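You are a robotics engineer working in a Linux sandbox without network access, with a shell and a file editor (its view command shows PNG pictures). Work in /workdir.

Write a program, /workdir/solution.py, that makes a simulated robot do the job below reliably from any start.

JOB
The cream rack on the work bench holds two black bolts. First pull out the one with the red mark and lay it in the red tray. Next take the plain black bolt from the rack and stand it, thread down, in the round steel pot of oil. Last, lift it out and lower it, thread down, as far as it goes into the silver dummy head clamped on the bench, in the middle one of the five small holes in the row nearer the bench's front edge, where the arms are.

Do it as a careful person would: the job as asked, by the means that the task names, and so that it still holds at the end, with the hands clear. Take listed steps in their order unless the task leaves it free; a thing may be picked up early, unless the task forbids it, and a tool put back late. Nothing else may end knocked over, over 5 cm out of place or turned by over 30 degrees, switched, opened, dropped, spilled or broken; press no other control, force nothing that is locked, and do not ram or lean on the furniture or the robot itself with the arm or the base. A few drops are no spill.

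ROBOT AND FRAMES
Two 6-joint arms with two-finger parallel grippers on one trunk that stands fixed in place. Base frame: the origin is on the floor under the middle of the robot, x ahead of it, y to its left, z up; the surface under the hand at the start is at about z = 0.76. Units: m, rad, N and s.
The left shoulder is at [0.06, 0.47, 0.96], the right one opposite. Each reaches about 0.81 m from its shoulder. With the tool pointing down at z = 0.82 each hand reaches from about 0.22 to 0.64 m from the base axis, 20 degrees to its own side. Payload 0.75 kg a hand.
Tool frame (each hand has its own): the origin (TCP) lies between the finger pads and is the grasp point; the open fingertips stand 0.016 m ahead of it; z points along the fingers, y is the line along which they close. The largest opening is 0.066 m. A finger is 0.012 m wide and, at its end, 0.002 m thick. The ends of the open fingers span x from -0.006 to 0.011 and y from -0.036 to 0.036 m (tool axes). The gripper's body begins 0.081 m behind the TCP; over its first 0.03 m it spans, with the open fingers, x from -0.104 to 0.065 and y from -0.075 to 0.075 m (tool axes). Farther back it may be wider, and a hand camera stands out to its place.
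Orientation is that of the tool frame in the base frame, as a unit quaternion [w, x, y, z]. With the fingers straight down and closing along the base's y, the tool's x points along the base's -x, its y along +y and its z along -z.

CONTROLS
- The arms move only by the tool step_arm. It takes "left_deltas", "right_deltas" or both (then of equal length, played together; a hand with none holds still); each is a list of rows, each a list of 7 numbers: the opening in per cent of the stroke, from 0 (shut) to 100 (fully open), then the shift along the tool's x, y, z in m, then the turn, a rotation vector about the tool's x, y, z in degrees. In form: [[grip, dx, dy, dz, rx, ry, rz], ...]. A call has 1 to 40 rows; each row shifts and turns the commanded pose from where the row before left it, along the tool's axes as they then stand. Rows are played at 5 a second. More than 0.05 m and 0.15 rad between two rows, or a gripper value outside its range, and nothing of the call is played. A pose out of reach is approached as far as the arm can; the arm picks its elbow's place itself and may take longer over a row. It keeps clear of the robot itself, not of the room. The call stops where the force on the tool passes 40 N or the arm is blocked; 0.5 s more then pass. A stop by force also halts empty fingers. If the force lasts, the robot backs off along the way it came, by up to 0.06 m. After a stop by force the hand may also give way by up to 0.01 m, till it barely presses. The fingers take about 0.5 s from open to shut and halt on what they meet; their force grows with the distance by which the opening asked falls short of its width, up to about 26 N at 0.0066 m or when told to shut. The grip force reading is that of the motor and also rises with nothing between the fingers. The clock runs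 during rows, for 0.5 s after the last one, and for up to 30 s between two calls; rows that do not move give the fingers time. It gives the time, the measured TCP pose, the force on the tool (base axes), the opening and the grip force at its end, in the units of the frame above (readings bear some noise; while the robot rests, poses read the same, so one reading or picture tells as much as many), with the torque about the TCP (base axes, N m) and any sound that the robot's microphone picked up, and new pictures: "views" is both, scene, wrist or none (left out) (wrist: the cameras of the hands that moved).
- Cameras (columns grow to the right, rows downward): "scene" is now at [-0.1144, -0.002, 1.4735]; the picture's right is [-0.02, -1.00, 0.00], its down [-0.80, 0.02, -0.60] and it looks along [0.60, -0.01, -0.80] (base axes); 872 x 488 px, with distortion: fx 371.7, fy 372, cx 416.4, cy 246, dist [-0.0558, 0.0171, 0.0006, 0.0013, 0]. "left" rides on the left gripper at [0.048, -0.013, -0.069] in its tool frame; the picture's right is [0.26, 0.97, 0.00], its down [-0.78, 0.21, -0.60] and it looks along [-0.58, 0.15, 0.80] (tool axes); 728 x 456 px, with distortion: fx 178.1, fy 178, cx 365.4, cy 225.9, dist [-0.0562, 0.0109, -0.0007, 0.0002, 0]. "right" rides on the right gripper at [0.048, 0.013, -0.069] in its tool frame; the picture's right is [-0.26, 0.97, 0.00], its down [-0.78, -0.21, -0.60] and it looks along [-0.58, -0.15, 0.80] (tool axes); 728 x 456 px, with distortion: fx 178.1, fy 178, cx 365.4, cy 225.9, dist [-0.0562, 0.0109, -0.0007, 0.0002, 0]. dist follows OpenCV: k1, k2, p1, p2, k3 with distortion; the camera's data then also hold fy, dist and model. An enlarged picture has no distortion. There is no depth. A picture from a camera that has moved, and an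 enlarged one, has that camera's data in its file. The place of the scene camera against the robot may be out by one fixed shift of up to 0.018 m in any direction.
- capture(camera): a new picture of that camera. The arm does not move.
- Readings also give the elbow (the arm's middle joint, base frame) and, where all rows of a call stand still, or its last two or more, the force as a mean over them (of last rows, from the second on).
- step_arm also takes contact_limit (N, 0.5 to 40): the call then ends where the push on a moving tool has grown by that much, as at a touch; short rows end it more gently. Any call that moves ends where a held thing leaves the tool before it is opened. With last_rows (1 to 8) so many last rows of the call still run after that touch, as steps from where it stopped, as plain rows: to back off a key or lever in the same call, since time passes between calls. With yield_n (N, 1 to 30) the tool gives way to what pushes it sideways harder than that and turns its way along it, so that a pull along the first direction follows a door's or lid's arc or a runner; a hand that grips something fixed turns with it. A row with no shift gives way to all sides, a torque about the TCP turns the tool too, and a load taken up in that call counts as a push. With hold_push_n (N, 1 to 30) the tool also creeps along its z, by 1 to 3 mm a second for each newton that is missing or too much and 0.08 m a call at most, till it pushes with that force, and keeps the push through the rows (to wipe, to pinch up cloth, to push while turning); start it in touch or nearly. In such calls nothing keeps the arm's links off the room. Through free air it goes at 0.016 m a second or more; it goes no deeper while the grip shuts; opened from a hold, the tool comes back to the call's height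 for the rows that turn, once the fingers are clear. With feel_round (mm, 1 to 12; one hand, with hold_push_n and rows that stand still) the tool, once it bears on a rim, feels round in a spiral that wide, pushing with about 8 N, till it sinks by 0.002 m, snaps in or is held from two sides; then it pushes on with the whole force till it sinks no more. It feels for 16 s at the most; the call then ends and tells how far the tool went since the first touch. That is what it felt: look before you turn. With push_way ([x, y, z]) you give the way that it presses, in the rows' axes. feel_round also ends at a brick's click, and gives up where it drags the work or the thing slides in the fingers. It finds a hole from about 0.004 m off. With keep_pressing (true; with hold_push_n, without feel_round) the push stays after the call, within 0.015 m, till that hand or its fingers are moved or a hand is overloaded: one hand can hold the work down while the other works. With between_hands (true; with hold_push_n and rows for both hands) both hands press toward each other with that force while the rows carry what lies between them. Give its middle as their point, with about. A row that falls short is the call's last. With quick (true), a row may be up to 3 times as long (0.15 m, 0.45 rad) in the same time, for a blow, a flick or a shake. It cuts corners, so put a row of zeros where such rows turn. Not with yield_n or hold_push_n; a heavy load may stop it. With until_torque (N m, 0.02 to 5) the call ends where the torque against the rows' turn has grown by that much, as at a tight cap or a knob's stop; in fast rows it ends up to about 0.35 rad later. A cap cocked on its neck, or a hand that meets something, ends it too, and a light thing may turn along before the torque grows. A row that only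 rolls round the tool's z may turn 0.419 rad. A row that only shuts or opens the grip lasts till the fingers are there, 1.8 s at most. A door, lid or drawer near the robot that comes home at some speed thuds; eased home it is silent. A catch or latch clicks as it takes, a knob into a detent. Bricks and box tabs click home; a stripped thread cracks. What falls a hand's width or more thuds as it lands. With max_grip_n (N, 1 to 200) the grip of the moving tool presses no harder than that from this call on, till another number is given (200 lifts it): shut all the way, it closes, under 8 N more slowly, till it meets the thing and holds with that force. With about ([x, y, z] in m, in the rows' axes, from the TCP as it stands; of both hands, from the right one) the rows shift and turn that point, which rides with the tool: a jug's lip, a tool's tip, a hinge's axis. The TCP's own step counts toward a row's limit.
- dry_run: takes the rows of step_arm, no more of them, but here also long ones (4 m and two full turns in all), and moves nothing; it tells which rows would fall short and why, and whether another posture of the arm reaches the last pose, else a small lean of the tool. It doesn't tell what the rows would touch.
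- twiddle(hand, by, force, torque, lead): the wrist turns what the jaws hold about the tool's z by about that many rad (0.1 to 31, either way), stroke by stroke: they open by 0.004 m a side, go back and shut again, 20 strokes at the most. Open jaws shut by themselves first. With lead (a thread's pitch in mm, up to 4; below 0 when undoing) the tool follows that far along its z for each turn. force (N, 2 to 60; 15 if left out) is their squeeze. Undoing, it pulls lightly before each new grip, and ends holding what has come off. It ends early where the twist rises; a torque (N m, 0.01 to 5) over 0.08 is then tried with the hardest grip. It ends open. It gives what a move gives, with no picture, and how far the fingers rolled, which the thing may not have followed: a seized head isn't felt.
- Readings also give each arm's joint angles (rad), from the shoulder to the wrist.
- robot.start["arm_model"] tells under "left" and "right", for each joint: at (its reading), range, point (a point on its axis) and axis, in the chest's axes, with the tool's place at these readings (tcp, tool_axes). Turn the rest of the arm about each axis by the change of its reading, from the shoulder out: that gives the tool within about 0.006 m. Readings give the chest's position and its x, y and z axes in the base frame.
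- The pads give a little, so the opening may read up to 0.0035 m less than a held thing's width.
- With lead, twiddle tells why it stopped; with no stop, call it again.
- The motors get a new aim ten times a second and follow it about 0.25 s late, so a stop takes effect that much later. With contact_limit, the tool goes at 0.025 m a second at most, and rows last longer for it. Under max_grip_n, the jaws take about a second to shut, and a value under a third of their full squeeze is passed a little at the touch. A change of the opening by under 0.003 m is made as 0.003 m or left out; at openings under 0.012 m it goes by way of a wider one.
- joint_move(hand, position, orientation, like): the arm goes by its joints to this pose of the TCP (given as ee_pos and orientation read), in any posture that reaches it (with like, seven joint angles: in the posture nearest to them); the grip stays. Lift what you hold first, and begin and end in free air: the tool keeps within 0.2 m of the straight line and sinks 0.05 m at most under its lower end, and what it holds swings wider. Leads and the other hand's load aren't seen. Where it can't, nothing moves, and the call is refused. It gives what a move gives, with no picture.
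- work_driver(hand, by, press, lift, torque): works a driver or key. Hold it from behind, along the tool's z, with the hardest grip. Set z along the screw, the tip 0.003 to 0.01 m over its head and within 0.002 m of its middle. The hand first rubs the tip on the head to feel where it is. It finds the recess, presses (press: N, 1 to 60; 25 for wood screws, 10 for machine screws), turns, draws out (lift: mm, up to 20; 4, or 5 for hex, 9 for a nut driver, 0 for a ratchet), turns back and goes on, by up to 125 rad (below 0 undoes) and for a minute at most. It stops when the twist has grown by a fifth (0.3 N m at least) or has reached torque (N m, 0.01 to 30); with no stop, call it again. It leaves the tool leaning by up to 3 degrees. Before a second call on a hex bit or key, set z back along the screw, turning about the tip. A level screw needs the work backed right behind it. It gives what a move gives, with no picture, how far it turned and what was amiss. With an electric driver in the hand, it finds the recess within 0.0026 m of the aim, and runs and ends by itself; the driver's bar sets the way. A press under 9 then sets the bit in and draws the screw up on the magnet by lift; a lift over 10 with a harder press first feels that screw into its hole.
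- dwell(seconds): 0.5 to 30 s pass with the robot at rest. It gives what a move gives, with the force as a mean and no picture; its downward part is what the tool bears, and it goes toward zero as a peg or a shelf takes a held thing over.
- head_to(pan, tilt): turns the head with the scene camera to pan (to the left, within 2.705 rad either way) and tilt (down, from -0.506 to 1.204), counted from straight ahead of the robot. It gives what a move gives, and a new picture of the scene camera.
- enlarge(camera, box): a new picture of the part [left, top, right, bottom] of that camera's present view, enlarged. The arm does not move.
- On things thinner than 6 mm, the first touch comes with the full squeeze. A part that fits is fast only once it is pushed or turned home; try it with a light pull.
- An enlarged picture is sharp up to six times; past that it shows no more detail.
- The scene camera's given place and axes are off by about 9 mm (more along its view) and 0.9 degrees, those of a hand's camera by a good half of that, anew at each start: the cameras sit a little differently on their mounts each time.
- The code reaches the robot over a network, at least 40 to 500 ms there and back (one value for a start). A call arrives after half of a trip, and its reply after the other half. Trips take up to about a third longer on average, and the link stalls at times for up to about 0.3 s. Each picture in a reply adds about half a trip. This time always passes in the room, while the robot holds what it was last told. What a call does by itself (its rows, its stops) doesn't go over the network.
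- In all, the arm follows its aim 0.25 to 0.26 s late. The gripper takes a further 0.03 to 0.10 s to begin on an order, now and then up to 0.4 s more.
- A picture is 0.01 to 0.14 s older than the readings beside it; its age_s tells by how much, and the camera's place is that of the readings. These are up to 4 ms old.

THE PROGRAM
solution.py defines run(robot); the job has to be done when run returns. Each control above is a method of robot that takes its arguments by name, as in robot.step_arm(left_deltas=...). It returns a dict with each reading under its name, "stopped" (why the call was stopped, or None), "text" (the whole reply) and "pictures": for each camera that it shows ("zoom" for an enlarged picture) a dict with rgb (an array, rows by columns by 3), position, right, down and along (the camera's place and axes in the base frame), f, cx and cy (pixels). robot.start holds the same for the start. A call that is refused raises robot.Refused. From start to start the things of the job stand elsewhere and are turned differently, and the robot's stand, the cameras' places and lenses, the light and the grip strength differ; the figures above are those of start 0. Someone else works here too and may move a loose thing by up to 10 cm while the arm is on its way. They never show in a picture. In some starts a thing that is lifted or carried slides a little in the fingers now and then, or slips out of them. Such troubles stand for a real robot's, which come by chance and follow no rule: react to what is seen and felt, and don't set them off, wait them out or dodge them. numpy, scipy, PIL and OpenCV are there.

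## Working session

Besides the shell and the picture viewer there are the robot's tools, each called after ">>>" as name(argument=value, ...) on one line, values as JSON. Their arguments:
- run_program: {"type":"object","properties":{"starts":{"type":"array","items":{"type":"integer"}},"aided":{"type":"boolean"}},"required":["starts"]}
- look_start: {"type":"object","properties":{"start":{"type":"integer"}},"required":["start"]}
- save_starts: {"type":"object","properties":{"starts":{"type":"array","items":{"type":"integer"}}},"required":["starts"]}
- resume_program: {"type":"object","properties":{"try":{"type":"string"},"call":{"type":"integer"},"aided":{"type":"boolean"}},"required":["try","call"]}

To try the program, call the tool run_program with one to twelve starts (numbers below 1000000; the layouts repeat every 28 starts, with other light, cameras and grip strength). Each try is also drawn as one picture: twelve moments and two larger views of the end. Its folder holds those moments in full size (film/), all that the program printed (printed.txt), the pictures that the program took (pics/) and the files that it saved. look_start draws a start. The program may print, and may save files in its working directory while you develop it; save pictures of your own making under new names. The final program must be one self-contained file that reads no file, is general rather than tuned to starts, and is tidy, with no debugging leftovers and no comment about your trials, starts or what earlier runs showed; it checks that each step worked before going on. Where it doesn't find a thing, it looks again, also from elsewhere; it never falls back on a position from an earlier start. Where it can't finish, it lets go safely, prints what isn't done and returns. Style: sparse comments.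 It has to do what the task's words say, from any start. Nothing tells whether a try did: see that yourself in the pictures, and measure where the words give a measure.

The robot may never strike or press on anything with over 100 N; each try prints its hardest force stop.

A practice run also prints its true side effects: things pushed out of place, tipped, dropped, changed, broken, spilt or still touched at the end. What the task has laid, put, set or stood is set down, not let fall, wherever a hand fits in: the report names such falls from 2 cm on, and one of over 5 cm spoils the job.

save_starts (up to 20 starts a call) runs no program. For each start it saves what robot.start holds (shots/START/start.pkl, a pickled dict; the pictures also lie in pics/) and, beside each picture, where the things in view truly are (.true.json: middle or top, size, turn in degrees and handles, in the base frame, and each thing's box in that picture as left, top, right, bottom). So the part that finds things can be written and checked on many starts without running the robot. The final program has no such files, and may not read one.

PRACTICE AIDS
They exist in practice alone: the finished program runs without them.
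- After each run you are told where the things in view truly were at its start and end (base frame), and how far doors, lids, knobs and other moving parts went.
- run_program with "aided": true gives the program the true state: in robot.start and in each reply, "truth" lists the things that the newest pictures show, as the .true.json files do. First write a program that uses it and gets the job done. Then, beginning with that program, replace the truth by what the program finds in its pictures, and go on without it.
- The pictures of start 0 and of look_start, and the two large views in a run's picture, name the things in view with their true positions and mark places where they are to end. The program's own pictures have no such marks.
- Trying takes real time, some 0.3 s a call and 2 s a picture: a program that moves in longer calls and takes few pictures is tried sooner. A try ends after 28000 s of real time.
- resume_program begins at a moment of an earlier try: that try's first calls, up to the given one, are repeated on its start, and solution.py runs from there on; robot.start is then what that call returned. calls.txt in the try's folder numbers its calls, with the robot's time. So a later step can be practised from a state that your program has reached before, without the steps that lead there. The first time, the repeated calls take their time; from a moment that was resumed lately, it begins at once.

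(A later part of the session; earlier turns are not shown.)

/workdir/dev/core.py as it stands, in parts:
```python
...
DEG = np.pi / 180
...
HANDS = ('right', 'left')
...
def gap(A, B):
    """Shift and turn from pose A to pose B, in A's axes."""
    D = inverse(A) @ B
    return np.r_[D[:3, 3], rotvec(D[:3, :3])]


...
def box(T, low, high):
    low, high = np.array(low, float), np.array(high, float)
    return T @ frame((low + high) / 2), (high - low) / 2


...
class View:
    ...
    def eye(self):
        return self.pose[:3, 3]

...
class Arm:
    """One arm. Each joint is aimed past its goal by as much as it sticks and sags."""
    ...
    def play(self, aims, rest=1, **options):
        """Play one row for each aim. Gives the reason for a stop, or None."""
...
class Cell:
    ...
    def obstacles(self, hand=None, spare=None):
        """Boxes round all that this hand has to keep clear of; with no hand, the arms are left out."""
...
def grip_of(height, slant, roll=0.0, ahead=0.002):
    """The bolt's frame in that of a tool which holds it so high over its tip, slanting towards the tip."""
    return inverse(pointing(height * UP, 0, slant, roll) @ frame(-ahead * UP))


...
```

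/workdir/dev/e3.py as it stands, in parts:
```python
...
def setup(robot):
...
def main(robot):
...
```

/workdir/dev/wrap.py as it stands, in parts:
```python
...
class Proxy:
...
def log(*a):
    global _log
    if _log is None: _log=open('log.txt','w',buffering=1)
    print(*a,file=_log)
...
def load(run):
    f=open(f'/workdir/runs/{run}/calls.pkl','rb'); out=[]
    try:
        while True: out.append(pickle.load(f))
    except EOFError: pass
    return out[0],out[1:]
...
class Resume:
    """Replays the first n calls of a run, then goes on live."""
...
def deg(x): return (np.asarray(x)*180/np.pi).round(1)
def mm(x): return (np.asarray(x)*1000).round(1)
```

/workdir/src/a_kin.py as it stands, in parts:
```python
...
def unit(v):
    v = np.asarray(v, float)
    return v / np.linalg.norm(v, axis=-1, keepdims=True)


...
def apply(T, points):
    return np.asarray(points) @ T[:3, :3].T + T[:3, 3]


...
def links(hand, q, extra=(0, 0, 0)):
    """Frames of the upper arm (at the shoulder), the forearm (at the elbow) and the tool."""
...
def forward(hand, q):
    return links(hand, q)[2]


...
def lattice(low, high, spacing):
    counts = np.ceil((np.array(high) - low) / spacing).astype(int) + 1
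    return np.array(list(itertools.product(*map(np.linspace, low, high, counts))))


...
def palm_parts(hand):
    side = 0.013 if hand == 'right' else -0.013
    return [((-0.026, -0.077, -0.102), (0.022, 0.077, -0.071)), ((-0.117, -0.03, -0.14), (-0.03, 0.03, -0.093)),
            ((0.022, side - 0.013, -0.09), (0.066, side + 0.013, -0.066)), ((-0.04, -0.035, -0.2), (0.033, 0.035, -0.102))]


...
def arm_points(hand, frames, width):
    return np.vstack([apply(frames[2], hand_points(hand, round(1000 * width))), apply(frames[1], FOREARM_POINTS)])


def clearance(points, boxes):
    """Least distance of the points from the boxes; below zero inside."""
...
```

```bash
cd /workdir; cat runs/010_start0/log.txt | cut -c1-230
```

```text
[ 0.6299  0.0444  0.8741 -0.0038  0.5987 -0.2906  0.82   -0.0044]
stance 1.1905304945952035 [  8.2  22.2 116.8 -70.6 -27.   49. ]
#45 before right tcp [ 515.8 -340.   903.6] q [  5.  13. 124. -80. -30.  56.] F [ 3.2 -0.3  6.1] w 0.0281 0.1 ('miss', array([-0.1, -0.4,  0.8]), array([-0.2, -0. ,  0. ]))
   #46 pic right model centre [ 548.7 -312.3  837. ] tilt 0.0 [('red-', [0.55, -0.312, 0.837], 0), ('head', [0.5, -0.268, 0.837], 0)]
   #47 pic scene model centre [ 548.7 -312.3  837. ] tilt 0.0 [('red-', [0.55, -0.312, 0.837], 0), ('head', [0.5, -0.268, 0.837], 0)]
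#48 at right tcp [ 547.6 -313.4  875.3] q [  9.  22. 117. -72. -28.  51.] F [-13.1  -4.6   4.6] w 0.0281 0.1 ('miss', array([0.2, 0. , 1.2]), array([ 0.1, -0.1,  0.1]))
#48 settled right tcp [ 547.6 -313.4  875.3] q [  9.  22. 117. -72. -28.  51.] F [-13.1  -4.6   4.6] w 0.0281 0.1 ('miss', array([0.2, 0. , 1.2]), array([ 0.1, -0.1,  0.1]))
   #49 pic right model centre [ 548.7 -312.3  837. ] tilt 0.0 [('red-', [0.55, -0.312, 0.837], 0), ('head', [0.5, -0.268, 0.837], 0)]
#50 shut right tcp [ 548.2 -313.1  874.9] q [  9.  22. 117. -72. -28.  51.] F [-11.5  -4.3   4.6] w 0.0087 26.5 
#51 lifted right tcp [ 547.8 -313.6  948.3] q [   9.   12.  114. -100.  -27.   81.] F [-0.3  0.5 -9.5] w 0.0087 25.7 ('miss', array([-0.4, -0.4, -1.6]), array([-0.3,  0.2,  0.2]))
   #52 pic right model centre [ 548.1 -312.9  910.4] tilt 0.3 [('red-', [0.55, -0.312, 0.91], 0), ('head', [0.5, -0.268, 0.837], 0)]
   #53 pic scene model centre [ 548.1 -312.9  910.4] tilt 0.3 [('red-', [0.55, -0.312, 0.911], 0), ('head', [0.5, -0.268, 0.837], 0)]
stance (np.float64(2.7370695523103574), array([51.4, 52.7, 64.3, 32.2, 64.9, 79.1]))
REFUSED joint_move it found no way there; nothing moved
```

```bash
cd /workdir; cat > tmp/t6.py <<'E'
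import sys; sys.path.insert(0,'/workdir/dev')
from e3 import *
s,calls=load(sys.argv[1])
for i,(n,k,r) in enumerate(calls[int(sys.argv[2]):]):
    if n=='joint_move': print(n,mm(k['position']),deg(k['like']), r if isinstance(r,tuple) else (deg(r[k['hand']+'_joint angles']),r['t']))
for h in HANDS: print(deg(s['arm_model'][h]['range']).tolist())
E
python3 tmp/t6.py 010_start0 50
```

```text
joint_move [ 536.2 -302.6 1092.6] [   9.1    0.3    0.   100.7 -131.8  -37.1  118.7] (array([   9.1,    2.7,    0. ,  101.7, -131.5,  -37.1,  118.4]), 66.8)
joint_move [ 599.8 -198.8 1104.9] [ 29.   12.7   0.   91.7 -65.2   7.7 107.9] ('refused', 'it found no way there; nothing moved')
[[-175.0, 175.0], [-104.0, 70.0], [0.0, 0.0], [2.0, 178.0], [-175.0, 175.0], [-105.0, 126.0], [-175.0, 175.0]]
[[-175.0, 175.0], [-104.0, 70.0], [0.0, 0.0], [2.0, 178.0], [-175.0, 175.0], [-105.0, 126.0], [-175.0, 175.0]]
```

```bash
cd /workdir; cat > dev/e5.py <<'E'
from e3 import *
def main2(robot):
    try: main(robot)
    except Stop as e: c=e.args[0]
    a=c.arms['right']; rng=np.random.default_rng(1); out=[]
    def attempt(q):
        q0=a.q
        try: a.swing(q); ok=True
        except robot.Refused: ok=False
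        log(ok,deg(q0).round(),deg(q).round(),'dz',mm(min(forward('right',q0+(q-q0)*k)[2,3] for k in np.linspace(0,1,11))-min(forward('right',q0)[2,3],forward('right',q)[2,3])), 'got',deg(a.q-q).round() if ok else '')
        return ok
    home=a.q.copy()
    for q4 in (7.7,15,25,-8,2,-20):
        if attempt(np.array([29,12.7,91.7,-65.2,q4,107.9])*DEG): attempt(home)
    for i in range(45):
        while True:
            q=np.array([rng.uniform(0,50),rng.uniform(-10,25),rng.uniform(70,110),rng.uniform(-150,150),rng.uniform(-50,50) if i%2 else rng.uniform(-12,12),rng.uniform(-150,150)])*DEG
            if all(clearance(arm_points('right',links('right',a.q+(q-a.q)*k),0.03),c.obstacles('right'))>0.06 and forward('right',a.q+(q-a.q)*k)[2,3]>1.03 for k in np.linspace(0.1,1,10)): break
        attempt(q)
class Stop(Exception): pass
_swing=Arm.swing
def swing(s,q):
    r=_swing(s,q)
    if s.cell.robot.n==55: Arm.swing=_swing; raise Stop(s.cell)
    return r
Arm.swing=swing
E
tail -3 runs/010_start0/calls.txt; cat > solution.py <<'E'
import sys; sys.path.insert(0,'/workdir/dev')
import wrap, e5
def run(robot): e5.main2(wrap.Proxy(wrap.Resume(robot,'010_start0',54)))
E
sed -i 's/robot.n==55/robot.n==54/' dev/e5.py
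```

```text
52 64.3 s enlarge
53 64.6 s enlarge
54 66.8 s joint_move
```

>>> resume_program(try="010_start0", call=54)

```text
start 0: the program ran to its end; ended at 108 s after 52 calls; force stops 0; side effects: reject bolt is still touched; picture: runs/011_start0/film.png
truly, at the start (base frame, m): red-marked reject bolt middle [0.55, -0.312, 0.837], turned 48.0 degrees; reject tray top [0.302, 0.04, 0.764], turned -42.0 degrees; head bolt middle [0.5, -0.268, 0.837], turned -90.0 degrees; steel oil pot middle [0.335, -0.163, 0.79], turned -160.0 degrees; black run-in button middle [0.515, -0.402, 0.836], slid to -0.0 (shut 0.0, open 0.004); green run-out button middle [0.515, -0.462, 0.836], slid to -0.0 (shut 0.0, open 0.004); red parts tray middle [0.302, 0.04, 0.78], turned -42.0 degrees; bolt rack middle [0.6, -0.29, 0.79], turned -90.0 degrees; main switch middle [0.655, -0.432, 0.844], turned to 90.0 degrees (shut 0.0, open 90.0); dummy head on the bench middle [0.63, 0.033, 0.843], turned -90.0 degrees; probe tool zero button middle [0.518, 0.403, 1.016], slid to -0.0 (shut 0.0, open 0.004)
truly, at the end (base frame, m): red-marked reject bolt middle [0.662, -0.436, 1.238], turned 22.0 degrees; reject tray top [0.302, 0.04, 0.764], turned -42.0 degrees; head bolt middle [0.5, -0.268, 0.837], turned -90.0 degrees; steel oil pot middle [0.335, -0.163, 0.79], turned -160.0 degrees; probe tool zero button middle [0.518, 0.403, 1.016], slid to -0.0 (shut 0.0, open 0.004); probe tool slide switch middle [0.518, 0.447, 1.016], slid to 0.0 (shut 0.0, open 0.012); multi-probe tool middle [0.531, 0.535, 0.973], turned -90.0 degrees; right seat foot middle [0.52, 0.391, 0.89], slid to -0.0 (shut 0.0, open 0.003); fourth probe middle [0.52, 0.439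, 0.845], slid to -0.0 (shut 0.0, open 0.014); fifth probe middle [0.52, 0.343, 0.845], slid to -0.0 (shut 0.0, open 0.014); third probe middle [0.52, 0.535, 0.845], slid to -0.0 (shut 0.0, open 0.014); second probe middle [0.52, 0.631, 0.845], slid to -0.0 (shut 0.0, open 0.014); left seat foot middle [0.52, 0.679, 0.89], slid to -0.0 (shut 0.0, open 0.003); main switch middle [0.655, -0.432, 0.844], turned to 90.0 degrees (shut 0.0, open 90.0); red emergency stop button middle [0.75, -0.432, 0.857], slid to 0.0 (shut 0.0, open 0.008)
truly, parts that move: black run-in button slides from 0 (shut) to 4 (open) mm: -0 at the start, -0 to -0 on the way, -0 at the end; green run-out button slides from 0 (shut) to 4 (open) mm: -0 at the start, -0 to -0 on the way, -0 at the end; main switch turns from 0 (shut) to 90 (open) degrees: 90 at the start, 90 to 90 on the way, 90 at the end; probe tool zero button slides from 0 (shut) to 4 (open) mm: -0 at the start, -0 to -0 on the way, -0 at the end; right seat foot slides from 0 (shut) to 3 (open) mm: -0 at the start, -0 to -0 on the way, -0 at the end; fourth probe slides from 0 (shut) to 14 (open) mm: -0 at the start, -0 to -0 on the way, -0 at the end; fifth probe slides from 0 (shut) to 14 (open) mm: -0 at the start, -0 to -0 on the way, -0 at the end; third probe slides from 0 (shut) to 14 (open) mm: -0 at the start, -0 to -0 on the way, -0 at the end
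```

```bash
cd /workdir; grep -E "^(True|False)" runs/011_start0/log.txt | cut -c1-230
```

```text
False [   9.    3.  102. -132.  -37.  118.] [ 29.  13.  92. -65.   8. 108.] dz 0.0 got 
False [   9.    3.  102. -132.  -37.  118.] [ 29.  13.  92. -65.  15. 108.] dz 0.0 got 
False [   9.    3.  102. -132.  -37.  118.] [ 29.  13.  92. -65.  25. 108.] dz 0.0 got 
False [   9.    3.  102. -132.  -37.  118.] [ 29.  13.  92. -65.  -8. 108.] dz 0.0 got 
False [   9.    3.  102. -132.  -37.  118.] [ 29.  13.  92. -65.   2. 108.] dz 0.0 got 
True [   9.    3.  102. -132.  -37.  118.] [ 29.  13.  92. -65. -20. 108.] dz 0.0 got [ 0.  0. -0. -0.  0.  0.]
True [ 29.  13.  91. -65. -20. 108.] [   9.    3.  102. -132.  -37.  118.] dz 0.0 got [-0.  0. -0.  0. -0.  1.]
False [   9.    3.  102. -131.  -37.  119.] [ 26.  23.  76. 135.  -4. -23.] dz 0.0 got 
False [   9.    3.  102. -131.  -37.  119.] [  41.    4.   92. -142.   25.   11.] dz 0.0 got 
False [   9.    3.  102. -131.  -37.  119.] [ 16.  18.  82. -14.  -9. -29.] dz 0.0 got 
False [   9.    3.  102. -131.  -37.  119.] [ 10.  -1. 100. -66.  -2. 144.] dz 0.0 got 
False [   9.    3.  102. -131.  -37.  119.] [ 48.  15.  92. -67.  -8. 141.] dz 0.0 got 
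False [   9.    3.  102. -131.  -37.  119.] [ 26.  -6.  95.  83.  11. 125.] dz 0.0 got 
True [   9.    3.  102. -131.  -37.  119.] [   2.    8.   88. -131.    3.  106.] dz 0.0 got [ 0.  0.  0.  1. -0. -1.]
False [   2.    9.   88. -130.    3.  105.] [ 30.  -1. 104.   3.   1.  76.] dz 0.0 got 
False [   2.    9.   88. -130.    3.  105.] [ 10.  -7. 104. 108.   9.  -8.] dz -14.0 got 
False [   2.    9.   88. -130.    3.  105.] [ 14. -10.  96.  66.  34. -65.] dz -4.0 got 
True [   2.    9.   88. -130.    3.  105.] [  45.    5.   94. -143.    4.  126.] dz 0.0 got [ 0.  0.  0.  4.  0. -4.]
False [  45.    5.   94. -138.    4.  121.] [  42.   -8.  103. -101.  -12.  -55.] dz -0.1 got 
False [  45.    5.   94. -138.    4.  121.] [  35.   -4.   86. -148.   -6.  -24.] dz 0.0 got 
False [  45.    5.   94. -138.    4.  121.] [  5.  12.  85.  68.  15. -21.] dz -20.5 got 
False [  45.    5.   94. -138.    4.  121.] [ 43.  12. 102. -48.   1. -91.] dz 0.0 got 
True [  45.    5.   94. -138.    4.  121.] [  50.   -2.   80. -128.  -24.   79.] dz 0.0 got [ 0.  0. -0. -0.  0.  0.]
False [  50.   -1.   80. -128.  -24.   79.] [ 35.  -6.  85. -24.   4. -13.] dz 0.0 got 
True [  50.   -1.   80. -128.  -24.   79.] [  6.  -3.  81. -56. -19.  23.] dz 0.0 got [ 0.  0.  0. -0.  0.  0.]
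True [  6.  -3.  81. -56. -18.  23.] [  34.    8.   73.   -4.   -7. -110.] dz 0.0 got [ 0.  0.  0.  0. -0.  0.]
False [  34.    8.   73.   -3.   -7. -110.] [  25.   18.   82.   81.    3. -105.] dz 0.0 got 
False [  34.    8.   73.   -3.   -7. -110.] [ 48.   4.  82. 104.  -9.  70.] dz 0.0 got 
False [  34.    8.   73.   -3.   -7. -110.] [  9.   4.  79. 102. -11. 142.] dz 0.0 got 
False [  34.    8.   73.   -3.   -7. -110.] [ 31.  14.  91. -57.  -2. 132.] dz 0.0 got 
True [  34.    8.   73.   -3.   -7. -110.] [ 19.   8.  71.  -2.  47. -64.] dz 0.0 got [ 0.  0. -0.  0. -0. -0.]
False [ 19.   8.  70.  -2.  47. -65.] [ 37.   6.  78. 122. -12. -59.] dz 0.0 got 
True [ 19.   8.  70.  -2.  47. -65.] [ 50.  -1. 104.  32.  31.  39.] dz 0.0 got [ 0.  0. -0.  0.  0.  0.]
False [ 50.  -0. 104.  32.  31.  39.] [ 18.  17.  71. -16.  -3.  -7.] dz 0.0 got 
True [ 50.  -0. 104.  32.  31.  39.] [  6.  -2.  92. -34.  29.  32.] dz 0.0 got [-0.  0. -0.  1. -0. -1.]
False [  6.  -2.  92. -32.  29.  30.] [ 43.  16.  94. -64.   7. -75.] dz 0.0 got 
False [  6.  -2.  92. -32.  29.  30.] [  2.  -4.  97.  21. -34. 136.] dz 0.0 got 
False [  6.  -2.  92. -32.  29.  30.] [   8.    8.   76.   65.   -5. -110.] dz 0.0 got 
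False [  6.  -2.  92. -32.  29.  30.] [  2.  -4.  78.  11.  -5. 137.] dz 0.0 got 
False [  6.  -2.  92. -32.  29.  30.] [  6.   3.  74.  30.  -6. -71.] dz 0.0 got 
True [  6.  -2.  92. -32.  29.  30.] [  14.   -7.  100.   45.   11. -140.] dz -4.0 got [ 0.  0.  0.  0. -0. -0.]
True [  14.   -6.  100.   45.   11. -140.] [  22.   14.   76.  -34.  -12. -125.] dz 0.0 got [ 0.  0. -0. -0.  0.  1.]
False [  22.   14.   76.  -35.  -11. -125.] [  11.    4.   88.  115.  -18. -144.] dz 0.0 got 
False [  22.   14.   76.  -35.  -11. -125.] [ 41.  -8.  74. 139.   6. -49.] dz 0.0 got 
True [  22.   14.   76.  -35.  -11. -125.] [   7.    4.   84.  112.   -8. -125.] dz 0.0 got [-0.  0.  0.  2.  0. -2.]
False [   7.    4.   84.  114.   -8. -128.] [  46.   12.   75. -116.   -1. -122.] dz 0.0 got 
False [   7.    4.   84.  114.   -8. -128.] [ 32.  12.  71.  92.  29. 125.] dz 0.0 got 
False [   7.    4.   84.  114.   -8. -128.] [  34.   14.   76. -143.  -10.  139.] dz 0.0 got 
False [   7.    4.   84.  114.   -8. -128.] [  32.   23.   84.   77.  -44. -100.] dz 0.0 got 
False [   7.    4.   84.  114.   -8. -128.] [14.  9. 92. -0. -2. 23.] dz 0.0 got 
False [   7.    4.   84.  114.   -8. -128.] [  48.    6.  104. -133.  -11.   18.] dz 0.0 got 
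False [   7.    4.   84.  114.   -8. -128.] [ 31.  -1.  86. 134.   4.  26.] dz 0.0 got 
```

```bash
cd /workdir; cat > tmp/t7.py <<'E'
import sys,re; sys.path.insert(0,'/workdir/dev')
from e3 import *
rows=[]
for l in open('runs/011_start0/log.txt'):
    if l[:4] in('True','Fals'):
        m=re.findall(r'\[([^\]]*)\]',l); a,b=[np.array(x.split(),float)*DEG for x in m[:2]]
        Ts=[forward('right',a+(b-a)*k) for k in np.linspace(0,1,21)]
        g=np.array([T[2,:3] for T in Ts]); tilt=np.arccos(np.clip(g@g[0],-1,1))
        rows.append((round(tilt.max()/DEG),round(tilt[-1]/DEG),l[:4],round(np.linalg.norm(gap(Ts[0],Ts[-1])[3:])/DEG),round(np.arccos(Ts[0][:3,2]@Ts[-1][:3,2])/DEG)))
for r in sorted(rows): print(r)
E
python3 tmp/t7.py | tr '\n' ' '
```

```text
(8, 8, 'True', 43, 43) (12, 12, 'Fals', 41, 41) (17, 17, 'Fals', 20, 11) (20, 18, 'Fals', 39, 37) (29, 28, 'Fals', 50, 45) (29, 29, 'True', 52, 52) (31, 31, 'Fals', 63, 35) (33, 33, 'True', 44, 26) (36, 36, 'Fals', 58, 29) (38, 38, 'Fals', 39, 16) (39, 39, 'Fals', 56, 26) (41, 41, 'True', 53, 51) (42, 42, 'Fals', 54, 25) (46, 46, 'Fals', 52, 26) (50, 50, 'Fals', 53, 35) (51, 51, 'True', 53, 31) (52, 52, 'True', 53, 32) (54, 54, 'Fals', 56, 44) (55, 55, 'Fals', 56, 42) (66, 66, 'Fals', 74, 24) (68, 68, 'Fals', 71, 25) (68, 68, 'True', 73, 54) (69, 69, 'True', 69, 23) (72, 72, 'True', 73, 13) (72, 72, 'True', 77, 69) (73, 73, 'Fals', 94, 40) (84, 84, 'True', 103, 33) (93, 93, 'Fals', 93, 27) (96, 96, 'Fals', 123, 61) (97, 97, 'Fals', 119, 30) (101, 101, 'True', 119, 42) (103, 103, 'Fals', 103, 31) (104, 104, 'Fals', 104, 65) (116, 116, 'Fals', 123, 19) (116, 116, 'Fals', 157, 42) (122, 122, 'Fals', 130, 36) (125, 125, 'Fals', 125, 19) (131, 131, 'Fals', 133, 38) (133, 133, 'Fals', 135, 52) (135, 135, 'Fals', 139, 12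) (140, 137, 'Fals', 155, 36) (147, 147, 'True', 147, 30) (150, 12, 'Fals', 38, 37) (154, 73, 'Fals', 73, 15) (154, 104, 'Fals', 108, 25) (155, 155, 'Fals', 155, 10) (156, 156, 'Fals', 156, 47) (166, 166, 'Fals', 167, 53) (171, 171, 'Fals', 176, 35) (173, 133, 'Fals', 137, 62) (176, 172, 'Fals', 172, 30) (178, 136, 'Fals', 140, 47) 
```

```bash
cd /workdir; cat > tmp/t7.py <<'E'
import sys,re; sys.path.insert(0,'/workdir/dev')
from e3 import *
rows=[]
for l in open('runs/011_start0/log.txt'):
    if l[:4] in('True','Fals'):
        m=re.findall(r'\[([^\]]*)\]',l); a,b=[np.array(x.split(),float)*DEG for x in m[:2]]
        Ts=[forward('right',a+(b-a)*k) for k in np.linspace(0,1,21)]
        tip=np.array([apply(T,(0.0876,0,0.0634))[2] for T in Ts])
        rows.append((round(Ts[-1][2,3],3),l[:4],Ts[-1][:2,3].round(2).tolist(),'from',round(Ts[0][2,3],3),'min',round(min(T[2,3] for T in Ts),3),'tip',tip[[0,-1]].round(3).tolist(),round(tip.min(),3)))
for r in sorted(rows): print(*r)
E
python3 tmp/t7.py
```

```text
1.036 Fals [0.48, -0.08] from 1.186 min 1.036 tip [1.096, 1.07] 1.07
1.052 Fals [0.52, -0.07] from 1.18 min 1.052 tip [1.074, 1.09] 1.067
1.058 Fals [0.41, -0.04] from 1.261 min 1.058 tip [1.175, 1.057] 1.057
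1.06 True [0.54, -0.3] from 1.149 min 1.06 tip [1.083, 0.952] 0.952
1.07 True [0.34, -0.06] from 1.197 min 1.07 tip [1.133, 1.019] 1.01
1.08 Fals [0.61, -0.26] from 1.06 min 1.06 tip [0.952, 0.988] 0.952
1.09 Fals [0.6, -0.22] from 1.06 min 1.06 tip [0.952, 1.004] 0.952
1.099 Fals [0.45, 0.0] from 1.061 min 1.061 tip [0.953, 1.064] 0.953
1.099 Fals [0.6, -0.2] from 1.06 min 1.06 tip [0.952, 1.016] 0.952
1.107 Fals [0.59, -0.18] from 1.06 min 1.06 tip [0.952, 1.027] 0.952
1.111 Fals [0.58, -0.15] from 1.351 min 1.111 tip [1.401, 1.074] 1.074
1.113 Fals [0.65, -0.26] from 1.261 min 1.113 tip [1.175, 1.034] 1.034
1.121 Fals [0.58, -0.15] from 1.06 min 1.06 tip [0.952, 1.048] 0.952
1.125 Fals [0.66, -0.19] from 1.061 min 1.061 tip [0.953, 1.143] 0.953
1.139 Fals [0.64, -0.19] from 1.351 min 1.139 tip [1.401, 1.048] 1.048
1.141 True [0.56, -0.12] from 1.06 min 1.06 tip [0.952, 1.074] 0.952
1.145 Fals [0.53, -0.2] from 1.193 min 1.145 tip [1.108, 1.114] 1.076
1.158 Fals [0.64, -0.33] from 1.261 min 1.158 tip [1.175, 1.069] 1.069
1.162 Fals [0.66, -0.37] from 1.186 min 1.14 tip [1.096, 1.093] 1.045
1.17 Fals [0.68, -0.29] from 1.061 min 1.061 tip [0.953, 1.105] 0.953
1.182 True [0.59, -0.47] from 1.061 min 1.061 tip [1.01, 1.076] 1.001
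1.186 Fals [0.6, -0.37] from 1.061 min 1.061 tip [0.953, 1.159] 0.953
1.187 True [0.48, -0.07] from 1.193 min 1.187 tip [1.108, 1.097] 1.097
1.189 True [0.59, -0.29] from 1.351 min 1.189 tip [1.401, 1.123] 1.123
1.203 True [0.66, -0.46] from 1.061 min 1.061 tip [0.953, 1.12] 0.953
1.209 Fals [0.57, -0.1] from 1.261 min 1.209 tip [1.175, 1.114] 1.114
1.212 Fals [0.63, -0.42] from 1.268 min 1.212 tip [1.359, 1.127] 1.127
1.212 True [0.55, -0.32] from 1.18 min 1.176 tip [1.074, 1.206] 1.073
1.214 Fals [0.41, -0.1] from 1.186 min 1.186 tip [1.096, 1.285] 1.096
1.214 Fals [0.56, -0.35] from 1.193 min 1.177 tip [1.108, 1.226] 1.09
1.253 Fals [0.5, -0.26] from 1.193 min 1.186 tip [1.108, 1.156] 1.081
1.257 Fals [0.67, -0.27] from 1.061 min 1.061 tip [1.01, 1.182] 1.01
1.262 True [0.64, -0.43] from 1.268 min 1.262 tip [1.359, 1.176] 1.176
1.266 Fals [0.49, -0.02] from 1.261 min 1.261 tip [1.175, 1.315] 1.175
1.269 Fals [0.51, -0.21] from 1.061 min 1.061 tip [0.953, 1.346] 0.953
1.271 Fals [0.52, -0.14] from 1.061 min 1.061 tip [0.953, 1.341] 0.953
1.271 True [0.63, -0.21] from 1.203 min 1.203 tip [1.196, 1.363] 1.196
1.282 Fals [0.47, -0.06] from 1.351 min 1.282 tip [1.401, 1.371] 1.261
1.282 Fals [0.55, -0.15] from 1.197 min 1.197 tip [1.133, 1.242] 1.132
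1.302 Fals [0.51, -0.07] from 1.261 min 1.261 tip [1.175, 1.383] 1.175
1.308 Fals [0.63, -0.42] from 1.351 min 1.308 tip [1.401, 1.35] 1.281
1.308 Fals [0.65, -0.4] from 1.18 min 1.18 tip [1.074, 1.255] 1.074
1.313 True [0.35, -0.02] from 1.186 min 1.186 tip [1.096, 1.254] 1.096
1.314 Fals [0.53, -0.18] from 1.261 min 1.261 tip [1.175, 1.404] 1.175
1.315 Fals [0.49, -0.15] from 1.186 min 1.186 tip [1.096, 1.405] 1.096
1.343 Fals [0.57, -0.49] from 1.18 min 1.18 tip [1.074, 1.446] 1.074
1.347 Fals [0.49, -0.18] from 1.304 min 1.304 tip [1.243, 1.286] 1.243
1.351 True [0.55, -0.14] from 1.398 min 1.351 tip [1.357, 1.403] 1.357
1.386 Fals [0.62, -0.42] from 1.18 min 1.18 tip [1.074, 1.342] 1.074
1.4 True [0.57, -0.36] from 1.304 min 1.304 tip [1.243, 1.36] 1.243
1.417 Fals [0.57, -0.46] from 1.18 min 1.18 tip [1.074, 1.51] 1.074
1.483 Fals [0.4, -0.15] from 1.268 min 1.268 tip [1.359, 1.51] 1.31
```

```bash
cd /workdir; cat > dev/e5.py <<'E'
from e3 import *
import re
def main2(robot):
    c=setup(robot); a=c.arms['right']
    def attempt(q):
        q0=a.q
        try: a.swing(q); ok=True
        except robot.Refused: ok=False
        return ok
    for l in list(open('/workdir/runs/011_start0/log.txt'))[:]:
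        if l[:4] in('True','Fals'):
            m=re.findall(r'\[([^\]]*)\]',l); p,q=[np.array(x.split(),float)*DEG for x in m[:2]]
            if robot.n>100: break
            back=np.abs(a.q-p).max()<0.1 or attempt(p)
            log('RES',l[:5],back,attempt(q),deg(p),deg(q),deg(a.q-q).round())
E
cat > solution.py <<'E'
import sys; sys.path.insert(0,'/workdir/dev')
import wrap, e5
def run(robot): e5.main2(wrap.Proxy(wrap.Resume(robot,'008_start0',41)))
E
```

```text
(no output)
```

>>> resume_program(try="008_start0", call=41)

```text
start 0: the program ran to its end; ended at 235 s after 61 calls; force stops 0; side effects: none; picture: runs/012_start0/film.png
truly, at the start (base frame, m): red-marked reject bolt middle [0.55, -0.312, 0.837], turned 48.0 degrees; reject tray top [0.302, 0.04, 0.764], turned -42.0 degrees; head bolt middle [0.5, -0.268, 0.837], turned -90.0 degrees; steel oil pot middle [0.335, -0.163, 0.79], turned -160.0 degrees; black run-in button middle [0.515, -0.402, 0.836], slid to -0.0 (shut 0.0, open 0.004); green run-out button middle [0.515, -0.462, 0.836], slid to -0.0 (shut 0.0, open 0.004); red parts tray middle [0.302, 0.04, 0.78], turned -42.0 degrees; bolt rack middle [0.6, -0.29, 0.79], turned -90.0 degrees; main switch middle [0.655, -0.432, 0.844], turned to 90.0 degrees (shut 0.0, open 90.0); dummy head on the bench middle [0.63, 0.033, 0.843], turned -90.0 degrees; probe tool zero button middle [0.518, 0.403, 1.016], slid to -0.0 (shut 0.0, open 0.004)
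truly, at the end (base frame, m): red-marked reject bolt middle [0.55, -0.312, 0.837], turned 48.0 degrees; reject tray top [0.302, 0.04, 0.764], turned -42.0 degrees; head bolt middle [0.5, -0.268, 0.837], turned -90.0 degrees; steel oil pot middle [0.335, -0.163, 0.79], turned -160.0 degrees; probe tool zero button middle [0.518, 0.403, 1.016], slid to -0.0 (shut 0.0, open 0.004); probe tool slide switch middle [0.518, 0.447, 1.016], slid to 0.0 (shut 0.0, open 0.012); multi-probe tool middle [0.531, 0.535, 0.973], turned -90.0 degrees; right seat foot middle [0.52, 0.391, 0.89], slid to -0.0 (shut 0.0, open 0.003); main switch middle [0.655, -0.432, 0.844], turned to 90.0 degrees (shut 0.0, open 90.0); fourth probe middle [0.52, 0.439, 0.845], slid to -0.0 (shut 0.0, open 0.014); green run-out button middle [0.515, -0.462, 0.836], slid to -0.0 (shut 0.0, open 0.004); fifth probe middle [0.52, 0.343, 0.845], slid to -0.0 (shut 0.0, open 0.014); black run-in button middle [0.515, -0.402, 0.836], slid to -0.0 (shut 0.0, open 0.004); red emergency stop button middle [0.75, -0.432, 0.857], slid to 0.0 (shut 0.0, open 0.008); third probe middle [0.52, 0.535, 0.845], slid to -0.0 (shut 0.0, open 0.014); second probe middle [0.52, 0.631, 0.845], slid to -0.0 (shut 0.0, open 0.014)
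truly, parts that move: black run-in button slides from 0 (shut) to 4 (open) mm: -0 at the start, -0 to -0 on the way, -0 at the end; green run-out button slides from 0 (shut) to 4 (open) mm: -0 at the start, -0 to -0 on the way, -0 at the end; main switch turns from 0 (shut) to 90 (open) degrees: 90 at the start, 90 to 90 on the way, 90 at the end; probe tool zero button slides from 0 (shut) to 4 (open) mm: -0 at the start, -0 to -0 on the way, -0 at the end; right seat foot slides from 0 (shut) to 3 (open) mm: -0 at the start, -0 to -0 on the way, -0 at the end; fourth probe slides from 0 (shut) to 14 (open) mm: -0 at the start, -0 to -0 on the way, -0 at the end; fifth probe slides from 0 (shut) to 14 (open) mm: -0 at the start, -0 to -0 on the way, -0 at the end; third probe slides from 0 (shut) to 14 (open) mm: -0 at the start, -0 to -0 on the way, -0 at the end
```

```bash
cd /workdir; grep -E "^RES" runs/012_start0/log.txt | cut -c1-230
```

```text
RES False True True [   9.    3.  102. -132.  -37.  118.] [ 29.  13.  92. -65.   8. 108.] [ 0. -0. -0. -1.  0.  1.]
RES False True True [   9.    3.  102. -132.  -37.  118.] [ 29.  13.  92. -65.  15. 108.] [-0. -0. -0.  1. -0. -1.]
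RES False True True [   9.    3.  102. -132.  -37.  118.] [ 29.  13.  92. -65.  25. 108.] [-0. -0. -0.  1. -0. -1.]
RES False True True [   9.    3.  102. -132.  -37.  118.] [ 29.  13.  92. -65.  -8. 108.] [-0.  0. -0. -1. -0.  1.]
RES False True True [   9.    3.  102. -132.  -37.  118.] [ 29.  13.  92. -65.   2. 108.] [-0.  0.  0. -8. -0.  8.]
RES True  True True [   9.    3.  102. -132.  -37.  118.] [ 29.  13.  92. -65. -20. 108.] [ 0. -0. -0. -0.  0.  0.]
RES True  True True [ 29.  13.  91. -65. -20. 108.] [   9.    3.  102. -132.  -37.  118.] [-0.  0. -0.  0. -0.  0.]
RES False True True [   9.    3.  102. -131.  -37.  119.] [ 26.  23.  76. 135.  -4. -23.] [-0. -0.  0. -1.  0.  1.]
RES False True True [   9.    3.  102. -131.  -37.  119.] [  41.    4.   92. -142.   25.   11.] [ 0. -0.  0. -0. -0.  0.]
RES False True True [   9.    3.  102. -131.  -37.  119.] [ 16.  18.  82. -14.  -9. -29.] [ 0. -0. -0.  2. -0. -2.]
RES False True True [   9.    3.  102. -131.  -37.  119.] [ 10.  -1. 100. -66.  -2. 144.] [ 0.  0. -0.  0. -0. -0.]
RES False True True [   9.    3.  102. -131.  -37.  119.] [ 48.  15.  92. -67.  -8. 141.] [ 0. -0. -0.  1.  0. -0.]
RES False True True [   9.    3.  102. -131.  -37.  119.] [ 26.  -6.  95.  83.  11. 125.] [ 0.  0. -0. -0. -0.  1.]
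RES True  True True [   9.    3.  102. -131.  -37.  119.] [   2.    8.   88. -131.    3.  106.] [-0.  0. -0. -1. -0.  0.]
RES False True True [   2.    9.   88. -130.    3.  105.] [ 30.  -1. 104.   3.   1.  76.] [  0.   0.   0. -47.  -1.  47.]
RES False True True [   2.    9.   88. -130.    3.  105.] [ 10.  -7. 104. 108.   9.  -8.] [ 0.  0.  0. -0.  0.  0.]
RES False True True [   2.    9.   88. -130.    3.  105.] [ 14. -10.  96.  66.  34. -65.] [ 0.  0.  0. -0.  0.  0.]
RES True  True True [   2.    9.   88. -130.    3.  105.] [  45.    5.   94. -143.    4.  126.] [ 0.  0.  0.  2.  0. -2.]
RES False True True [  45.    5.   94. -138.    4.  121.] [  42.   -8.  103. -101.  -12.  -55.] [ 0.  0.  0. -0.  0.  0.]
RES False True True [  45.    5.   94. -138.    4.  121.] [  35.   -4.   86. -148.   -6.  -24.] [ 0. -0. -0. -1.  0.  1.]
RES False True True [  45.    5.   94. -138.    4.  121.] [  5.  12.  85.  68.  15. -21.] [-0. -0. -0. -1.  0.  1.]
RES False True True [  45.    5.   94. -138.    4.  121.] [ 43.  12. 102. -48.   1. -91.] [ -0.   0.   0. -88.  -1.  88.]
RES True  True True [  45.    5.   94. -138.    4.  121.] [  50.   -2.   80. -128.  -24.   79.] [ 0. -0. -0. -0.  0.  0.]
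RES False True True [  50.   -1.   80. -128.  -24.   79.] [ 35.  -6.  85. -24.   4. -13.] [ 0.  0.  0. -9. -0.  8.]
RES True  True True [  50.   -1.   80. -128.  -24.   79.] [  6.  -3.  81. -56. -19.  23.] [-0.  0.  0. -1.  0.  1.]
RES True  True True [  6.  -3.  81. -56. -18.  23.] [  34.    8.   73.   -4.   -7. -110.] [-0.  0. -0. -1. -0.  1.]
RES False True True [  34.    8.   73.   -3.   -7. -110.] [  25.   18.   82.   81.    3. -105.] [  0.  -0.  -0. -12.  -0.  12.]
RES False True True [  34.    8.   73.   -3.   -7. -110.] [ 48.   4.  82. 104.  -9.  70.] [-0. -0.  0. -1. -0.  1.]
RES False True True [  34.    8.   73.   -3.   -7. -110.] [  9.   4.  79. 102. -11. 142.] [-0.  0.  0. -0. -0.  1.]
RES False True True [  34.    8.   73.   -3.   -7. -110.] [ 31.  14.  91. -57.  -2. 132.] [ -0.  -0.   0.  13.   0. -13.]
RES True  True True [  34.    8.   73.   -3.   -7. -110.] [ 19.   8.  71.  -2.  47. -64.] [ 0. -0. -0.  0. -0.  0.]
RES False True True [ 19.   8.  70.  -2.  47. -65.] [ 37.   6.  78. 122. -12. -59.] [-0. -0.  0. -0.  0.  1.]
RES True  True True [ 19.   8.  70.  -2.  47. -65.] [ 50.  -1. 104.  32.  31.  39.] [ 0.  0.  0.  0. -0. -0.]
RES False True True [ 50.  -0. 104.  32.  31.  39.] [ 18.  17.  71. -16.  -3.  -7.] [-0. -0. -0.  0. -0. -1.]
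RES True  True True [ 50.  -0. 104.  32.  31.  39.] [  6.  -2.  92. -34.  29.  32.] [-0. -0. -0.  0. -0. -0.]
```

```bash
cd /workdir; cat > tmp/t7.py <<'E'
import sys,re; sys.path.insert(0,'/workdir/dev')
from e3 import *
rows=[]; G=grip_of(0.107,35*DEG); P=lattice((0,0,0),(0,0,0.142),0.004)
for l in open('runs/011_start0/log.txt'):
    if l[:4] in('True','Fals'):
        m=re.findall(r'\[([^\]]*)\]',l); a,b=[np.array(x.split(),float)*DEG for x in m[:2]]
        Ts=[forward('right',a+(b-a)*k) for k in np.linspace(0,1,41)]
        B=apply(Ts[0]@G,P)
        palm=min(clearance(B,[box(T,*p) for p in palm_parts('right')]) for T in Ts)
        fing=max(0,0)
        d=gap(Ts[0],Ts[2])[:3]
        rows.append((round(palm,3),l[:4],unit(d).round(2).tolist(),gap(Ts[0],Ts[-1])[:3].round(2).tolist()))
for r in sorted(rows): print(*r)
E
python3 tmp/t7.py
```

```text
-0.01 Fals [-0.91, 0.22, 0.35] [-0.1, 0.04, 0.07]
-0.009 Fals [-0.93, 0.13, 0.34] [-0.09, 0.02, 0.07]
-0.009 True [0.29, -0.51, 0.81] [-0.06, -0.09, 0.09]
-0.007 Fals [-0.89, 0.29, 0.35] [-0.11, 0.05, 0.07]
-0.004 Fals [-0.84, 0.41, 0.36] [-0.13, 0.08, 0.07]
-0.004 True [-0.76, 0.55, 0.36] [-0.14, 0.12, 0.06]
-0.003 Fals [-0.95, 0.02, 0.32] [-0.07, -0.01, 0.05]
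-0.0 Fals [-0.59, 0.69, 0.42] [-0.1, 0.29, 0.1]
0.007 Fals [-0.98, 0.09, 0.19] [-0.16, -0.07, 0.03]
0.008 Fals [-0.95, 0.29, 0.12] [-0.15, 0.01, 0.1]
0.023 True [-0.36, 0.82, 0.44] [-0.08, 0.21, 0.04]
0.024 Fals [-0.92, 0.22, 0.32] [-0.22, 0.14, -0.04]
0.031 Fals [0.97, 0.13, 0.19] [0.15, 0.03, 0.01]
0.032 Fals [-0.38, 0.92, 0.11] [-0.15, 0.06, -0.0]
0.033 True [-0.73, 0.68, 0.09] [-0.2, 0.3, -0.07]
0.036 Fals [-0.47, 0.88, 0.03] [-0.12, 0.33, -0.13]
0.036 Fals [0.11, 0.98, 0.18] [0.14, 0.39, -0.07]
0.036 Fals [0.3, -0.95, 0.08] [0.13, -0.32, -0.06]
0.039 Fals [-0.75, 0.66, -0.03] [-0.2, 0.03, -0.07]
0.039 Fals [-0.56, 0.82, 0.1] [-0.03, 0.33, -0.07]
0.04 Fals [0.11, 0.99, 0.11] [-0.0, 0.23, -0.02]
0.041 Fals [-0.99, 0.15, -0.05] [-0.4, 0.03, -0.19]
0.041 Fals [0.42, 0.88, 0.23] [0.08, 0.12, 0.0]
0.042 Fals [-0.65, 0.76, -0.02] [-0.14, -0.04, -0.08]
0.043 Fals [-1.0, 0.09, -0.02] [-0.17, -0.01, -0.04]
0.043 True [-0.54, -0.84, -0.09] [-0.12, -0.19, -0.1]
0.047 Fals [-0.95, 0.29, -0.09] [-0.19, 0.1, -0.08]
0.047 Fals [0.66, 0.7, 0.28] [0.1, 0.19, 0.01]
0.048 Fals [-0.35, 0.94, 0.03] [-0.07, 0.23, -0.04]
0.05 Fals [0.93, 0.36, -0.08] [0.25, 0.12, -0.1]
0.051 Fals [-0.49, 0.87, -0.0] [-0.1, 0.39, -0.15]
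0.052 Fals [-0.98, -0.16, -0.14] [-0.1, -0.08, -0.07]
0.053 Fals [-0.97, -0.16, -0.2] [-0.12, 0.01, -0.04]
0.053 Fals [-0.92, 0.35, -0.2] [-0.21, -0.01, -0.11]
0.053 Fals [-0.76, -0.31, -0.57] [-0.13, 0.16, -0.17]
0.053 Fals [-0.65, -0.72, -0.26] [-0.1, -0.11, -0.06]
0.053 Fals [-0.37, 0.91, -0.18] [-0.11, 0.23, -0.11]
0.053 Fals [-0.21, 0.95, -0.22] [-0.06, 0.26, -0.13]
0.053 Fals [-0.13, 0.38, -0.91] [-0.06, 0.09, -0.1]
0.053 Fals [-0.08, -0.96, -0.27] [0.12, -0.14, -0.1]
0.053 Fals [-0.02, 1.0, -0.07] [0.11, 0.42, -0.23]
0.053 Fals [0.0, -0.02, -1.0] [-0.03, 0.01, -0.07]
0.053 Fals [0.68, 0.69, -0.27] [0.02, 0.18, -0.11]
0.053 Fals [0.77, -0.6, -0.22] [0.17, -0.23, -0.14]
0.053 True [-0.94, -0.22, -0.25] [-0.35, -0.16, -0.31]
0.053 True [-0.87, 0.45, -0.21] [-0.15, 0.08, -0.08]
0.053 True [-0.41, 0.91, -0.09] [-0.15, 0.36, -0.19]
0.053 True [-0.3, -0.69, -0.66] [-0.01, -0.15, -0.14]
0.053 True [0.17, 0.97, -0.16] [-0.02, 0.14, -0.07]
0.053 True [0.36, 0.93, -0.02] [0.08, 0.19, -0.1]
0.053 True [0.55, -0.79, -0.27] [0.2, -0.27, -0.25]
0.053 True [0.63, 0.75, -0.22] [0.07, 0.17, -0.1]
```

```bash
cd /workdir; cat > dev/e5.py <<'E'
from e3 import *
def main2(robot):
    try: main(robot)
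    except Stop as e: c=e.args[0]
    a=c.arms['right']
    def attempt(q):
        try: a.swing(q); return True
        except robot.Refused: return False
    home=a.q.copy()
    def trial(tag,q):
        if np.abs(a.q-home).max()>0.03:
            if not attempt(home): a.play([a.q+(home-a.q)*k for k in np.linspace(0.05,1,20)]); tag+=' (back refused)'
        t=c.reply['t']; ok=attempt(q); log('RES',tag,ok,round(c.reply['t']-t,1))
    for j in range(6):
        for d in (-3,3,-10,10,-25,25):
            if j in(1,2) and d==25: continue
            trial(f'j{j} {d}',home+np.eye(6)[j]*d*DEG)
    for i in range(4): trial('same',np.array([29,12.7,91.7,-65.2,7.7,107.9])*DEG)
    for k in (0.2,0.4,0.6,0.8): trial(f'part {k}',home+k*(np.array([29,12.7,91.7,-65.2,7.7,107.9])*DEG-home))
class Stop(Exception): pass
_swing=Arm.swing
def swing(s,q):
    r=_swing(s,q)
    if s.cell.robot.n==54: Arm.swing=_swing; raise Stop(s.cell)
    return r
Arm.swing=swing
E
cat > solution.py <<'E'
import sys; sys.path.insert(0,'/workdir/dev')
import wrap, e5
def run(robot): e5.main2(wrap.Proxy(wrap.Resume(robot,'010_start0',54)))
E
```

```text
(no output)
```

>>> resume_program(try="010_start0", call=54)

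```text
start 0: the program ran to its end; ended at 155 s after 79 calls; force stops 0; side effects: reject bolt is still touched; picture: runs/013_start0/film.png
truly, at the start (base frame, m): red-marked reject bolt middle [0.55, -0.312, 0.837], turned 48.0 degrees; reject tray top [0.302, 0.04, 0.764], turned -42.0 degrees; head bolt middle [0.5, -0.268, 0.837], turned -90.0 degrees; steel oil pot middle [0.335, -0.163, 0.79], turned -160.0 degrees; black run-in button middle [0.515, -0.402, 0.836], slid to -0.0 (shut 0.0, open 0.004); green run-out button middle [0.515, -0.462, 0.836], slid to -0.0 (shut 0.0, open 0.004); red parts tray middle [0.302, 0.04, 0.78], turned -42.0 degrees; bolt rack middle [0.6, -0.29, 0.79], turned -90.0 degrees; main switch middle [0.655, -0.432, 0.844], turned to 90.0 degrees (shut 0.0, open 90.0); dummy head on the bench middle [0.63, 0.033, 0.843], turned -90.0 degrees; probe tool zero button middle [0.518, 0.403, 1.016], slid to -0.0 (shut 0.0, open 0.004)
truly, at the end (base frame, m): red-marked reject bolt middle [0.55, -0.307, 1.031], turned 51.0 degrees; reject tray top [0.302, 0.04, 0.764], turned -42.0 degrees; head bolt middle [0.5, -0.268, 0.837], turned -90.0 degrees; steel oil pot middle [0.335, -0.163, 0.79], turned -160.0 degrees; probe tool zero button middle [0.518, 0.403, 1.016], slid to -0.0 (shut 0.0, open 0.004); probe tool slide switch middle [0.518, 0.447, 1.016], slid to 0.0 (shut 0.0, open 0.012); black run-in button middle [0.515, -0.402, 0.836], slid to -0.0 (shut 0.0, open 0.004); main switch middle [0.655, -0.432, 0.844], turned to 90.0 degrees (shut 0.0, open 90.0); green run-out button middle [0.515, -0.462, 0.836], slid to -0.0 (shut 0.0, open 0.004); bolt rack middle [0.6, -0.29, 0.79],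 turned -90.0 degrees; multi-probe tool middle [0.531, 0.535, 0.973], turned -90.0 degrees; right seat foot middle [0.52, 0.391, 0.89], slid to -0.0 (shut 0.0, open 0.003); red emergency stop button middle [0.75, -0.432, 0.857], slid to 0.0 (shut 0.0, open 0.008); fourth probe middle [0.52, 0.439, 0.845], slid to -0.0 (shut 0.0, open 0.014); fifth probe middle [0.52, 0.343, 0.845], slid to -0.0 (shut 0.0, open 0.014); third probe middle [0.52, 0.535, 0.845], slid to -0.0 (shut 0.0, open 0.014)
truly, parts that move: black run-in button slides from 0 (shut) to 4 (open) mm: -0 at the start, -0 to -0 on the way, -0 at the end; green run-out button slides from 0 (shut) to 4 (open) mm: -0 at the start, -0 to -0 on the way, -0 at the end; main switch turns from 0 (shut) to 90 (open) degrees: 90 at the start, 90 to 90 on the way, 90 at the end; probe tool zero button slides from 0 (shut) to 4 (open) mm: -0 at the start, -0 to -0 on the way, -0 at the end; probe tool slide switch slides from 0 (shut) to 12 (open) mm: 0 at the start, 0 to 0 on the way, 0 at the end; right seat foot slides from 0 (shut) to 3 (open) mm: -0 at the start, -0 to -0 on the way, -0 at the end; red emergency stop button slides from 0 (shut) to 8 (open) mm: 0 at the start, 0 to 0 on the way, 0 at the end; fourth probe slides from 0 (shut) to 14 (open) mm: -0 at the start, -0 to -0 on the way, -0 at the end
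```

```bash
cd /workdir; grep -E "^RES" runs/013_start0/log.txt | cut -c5-230 | tr '\n' ';'
```

```text
j0 -3 True 4.2;j0 3 True 0.9;j0 -10 True 1.1;j0 10 True 1.0;j0 -25 True 1.3;j0 25 True 1.4;j1 -3 True 1.0;j1 3 True 0.9;j1 -10 True 1.1;j1 10 True 1.0;j1 -25 True 1.3;j2 -3 True 1.0;j2 3 True 1.0;j2 -10 True 1.1;j2 10 True 1.0;j2 -25 True 1.3;j3 -3 True 1.0;j3 3 True 0.9;j3 -10 True 1.0;j3 10 True 1.1;j3 -25 True 1.4;j3 25 True 1.4;j4 -3 True 0.9;j4 3 True 0.9;j4 -10 True 1.1;j4 10 True 1.1;j4 -25 True 1.3;j4 25 True 1.4;j5 -3 True 1.0;j5 3 True 0.9;j5 -10 True 1.0;j5 10 True 1.0;j5 -25 True 1.2;j5 25 True 1.2;same False 0.0;same False 0.0;same False 0.0;same False 0.0;part 0.2 True 1.8;part 0.4 True 1.4;part 0.6 True 1.7;part 0.8 False 0.0;
```

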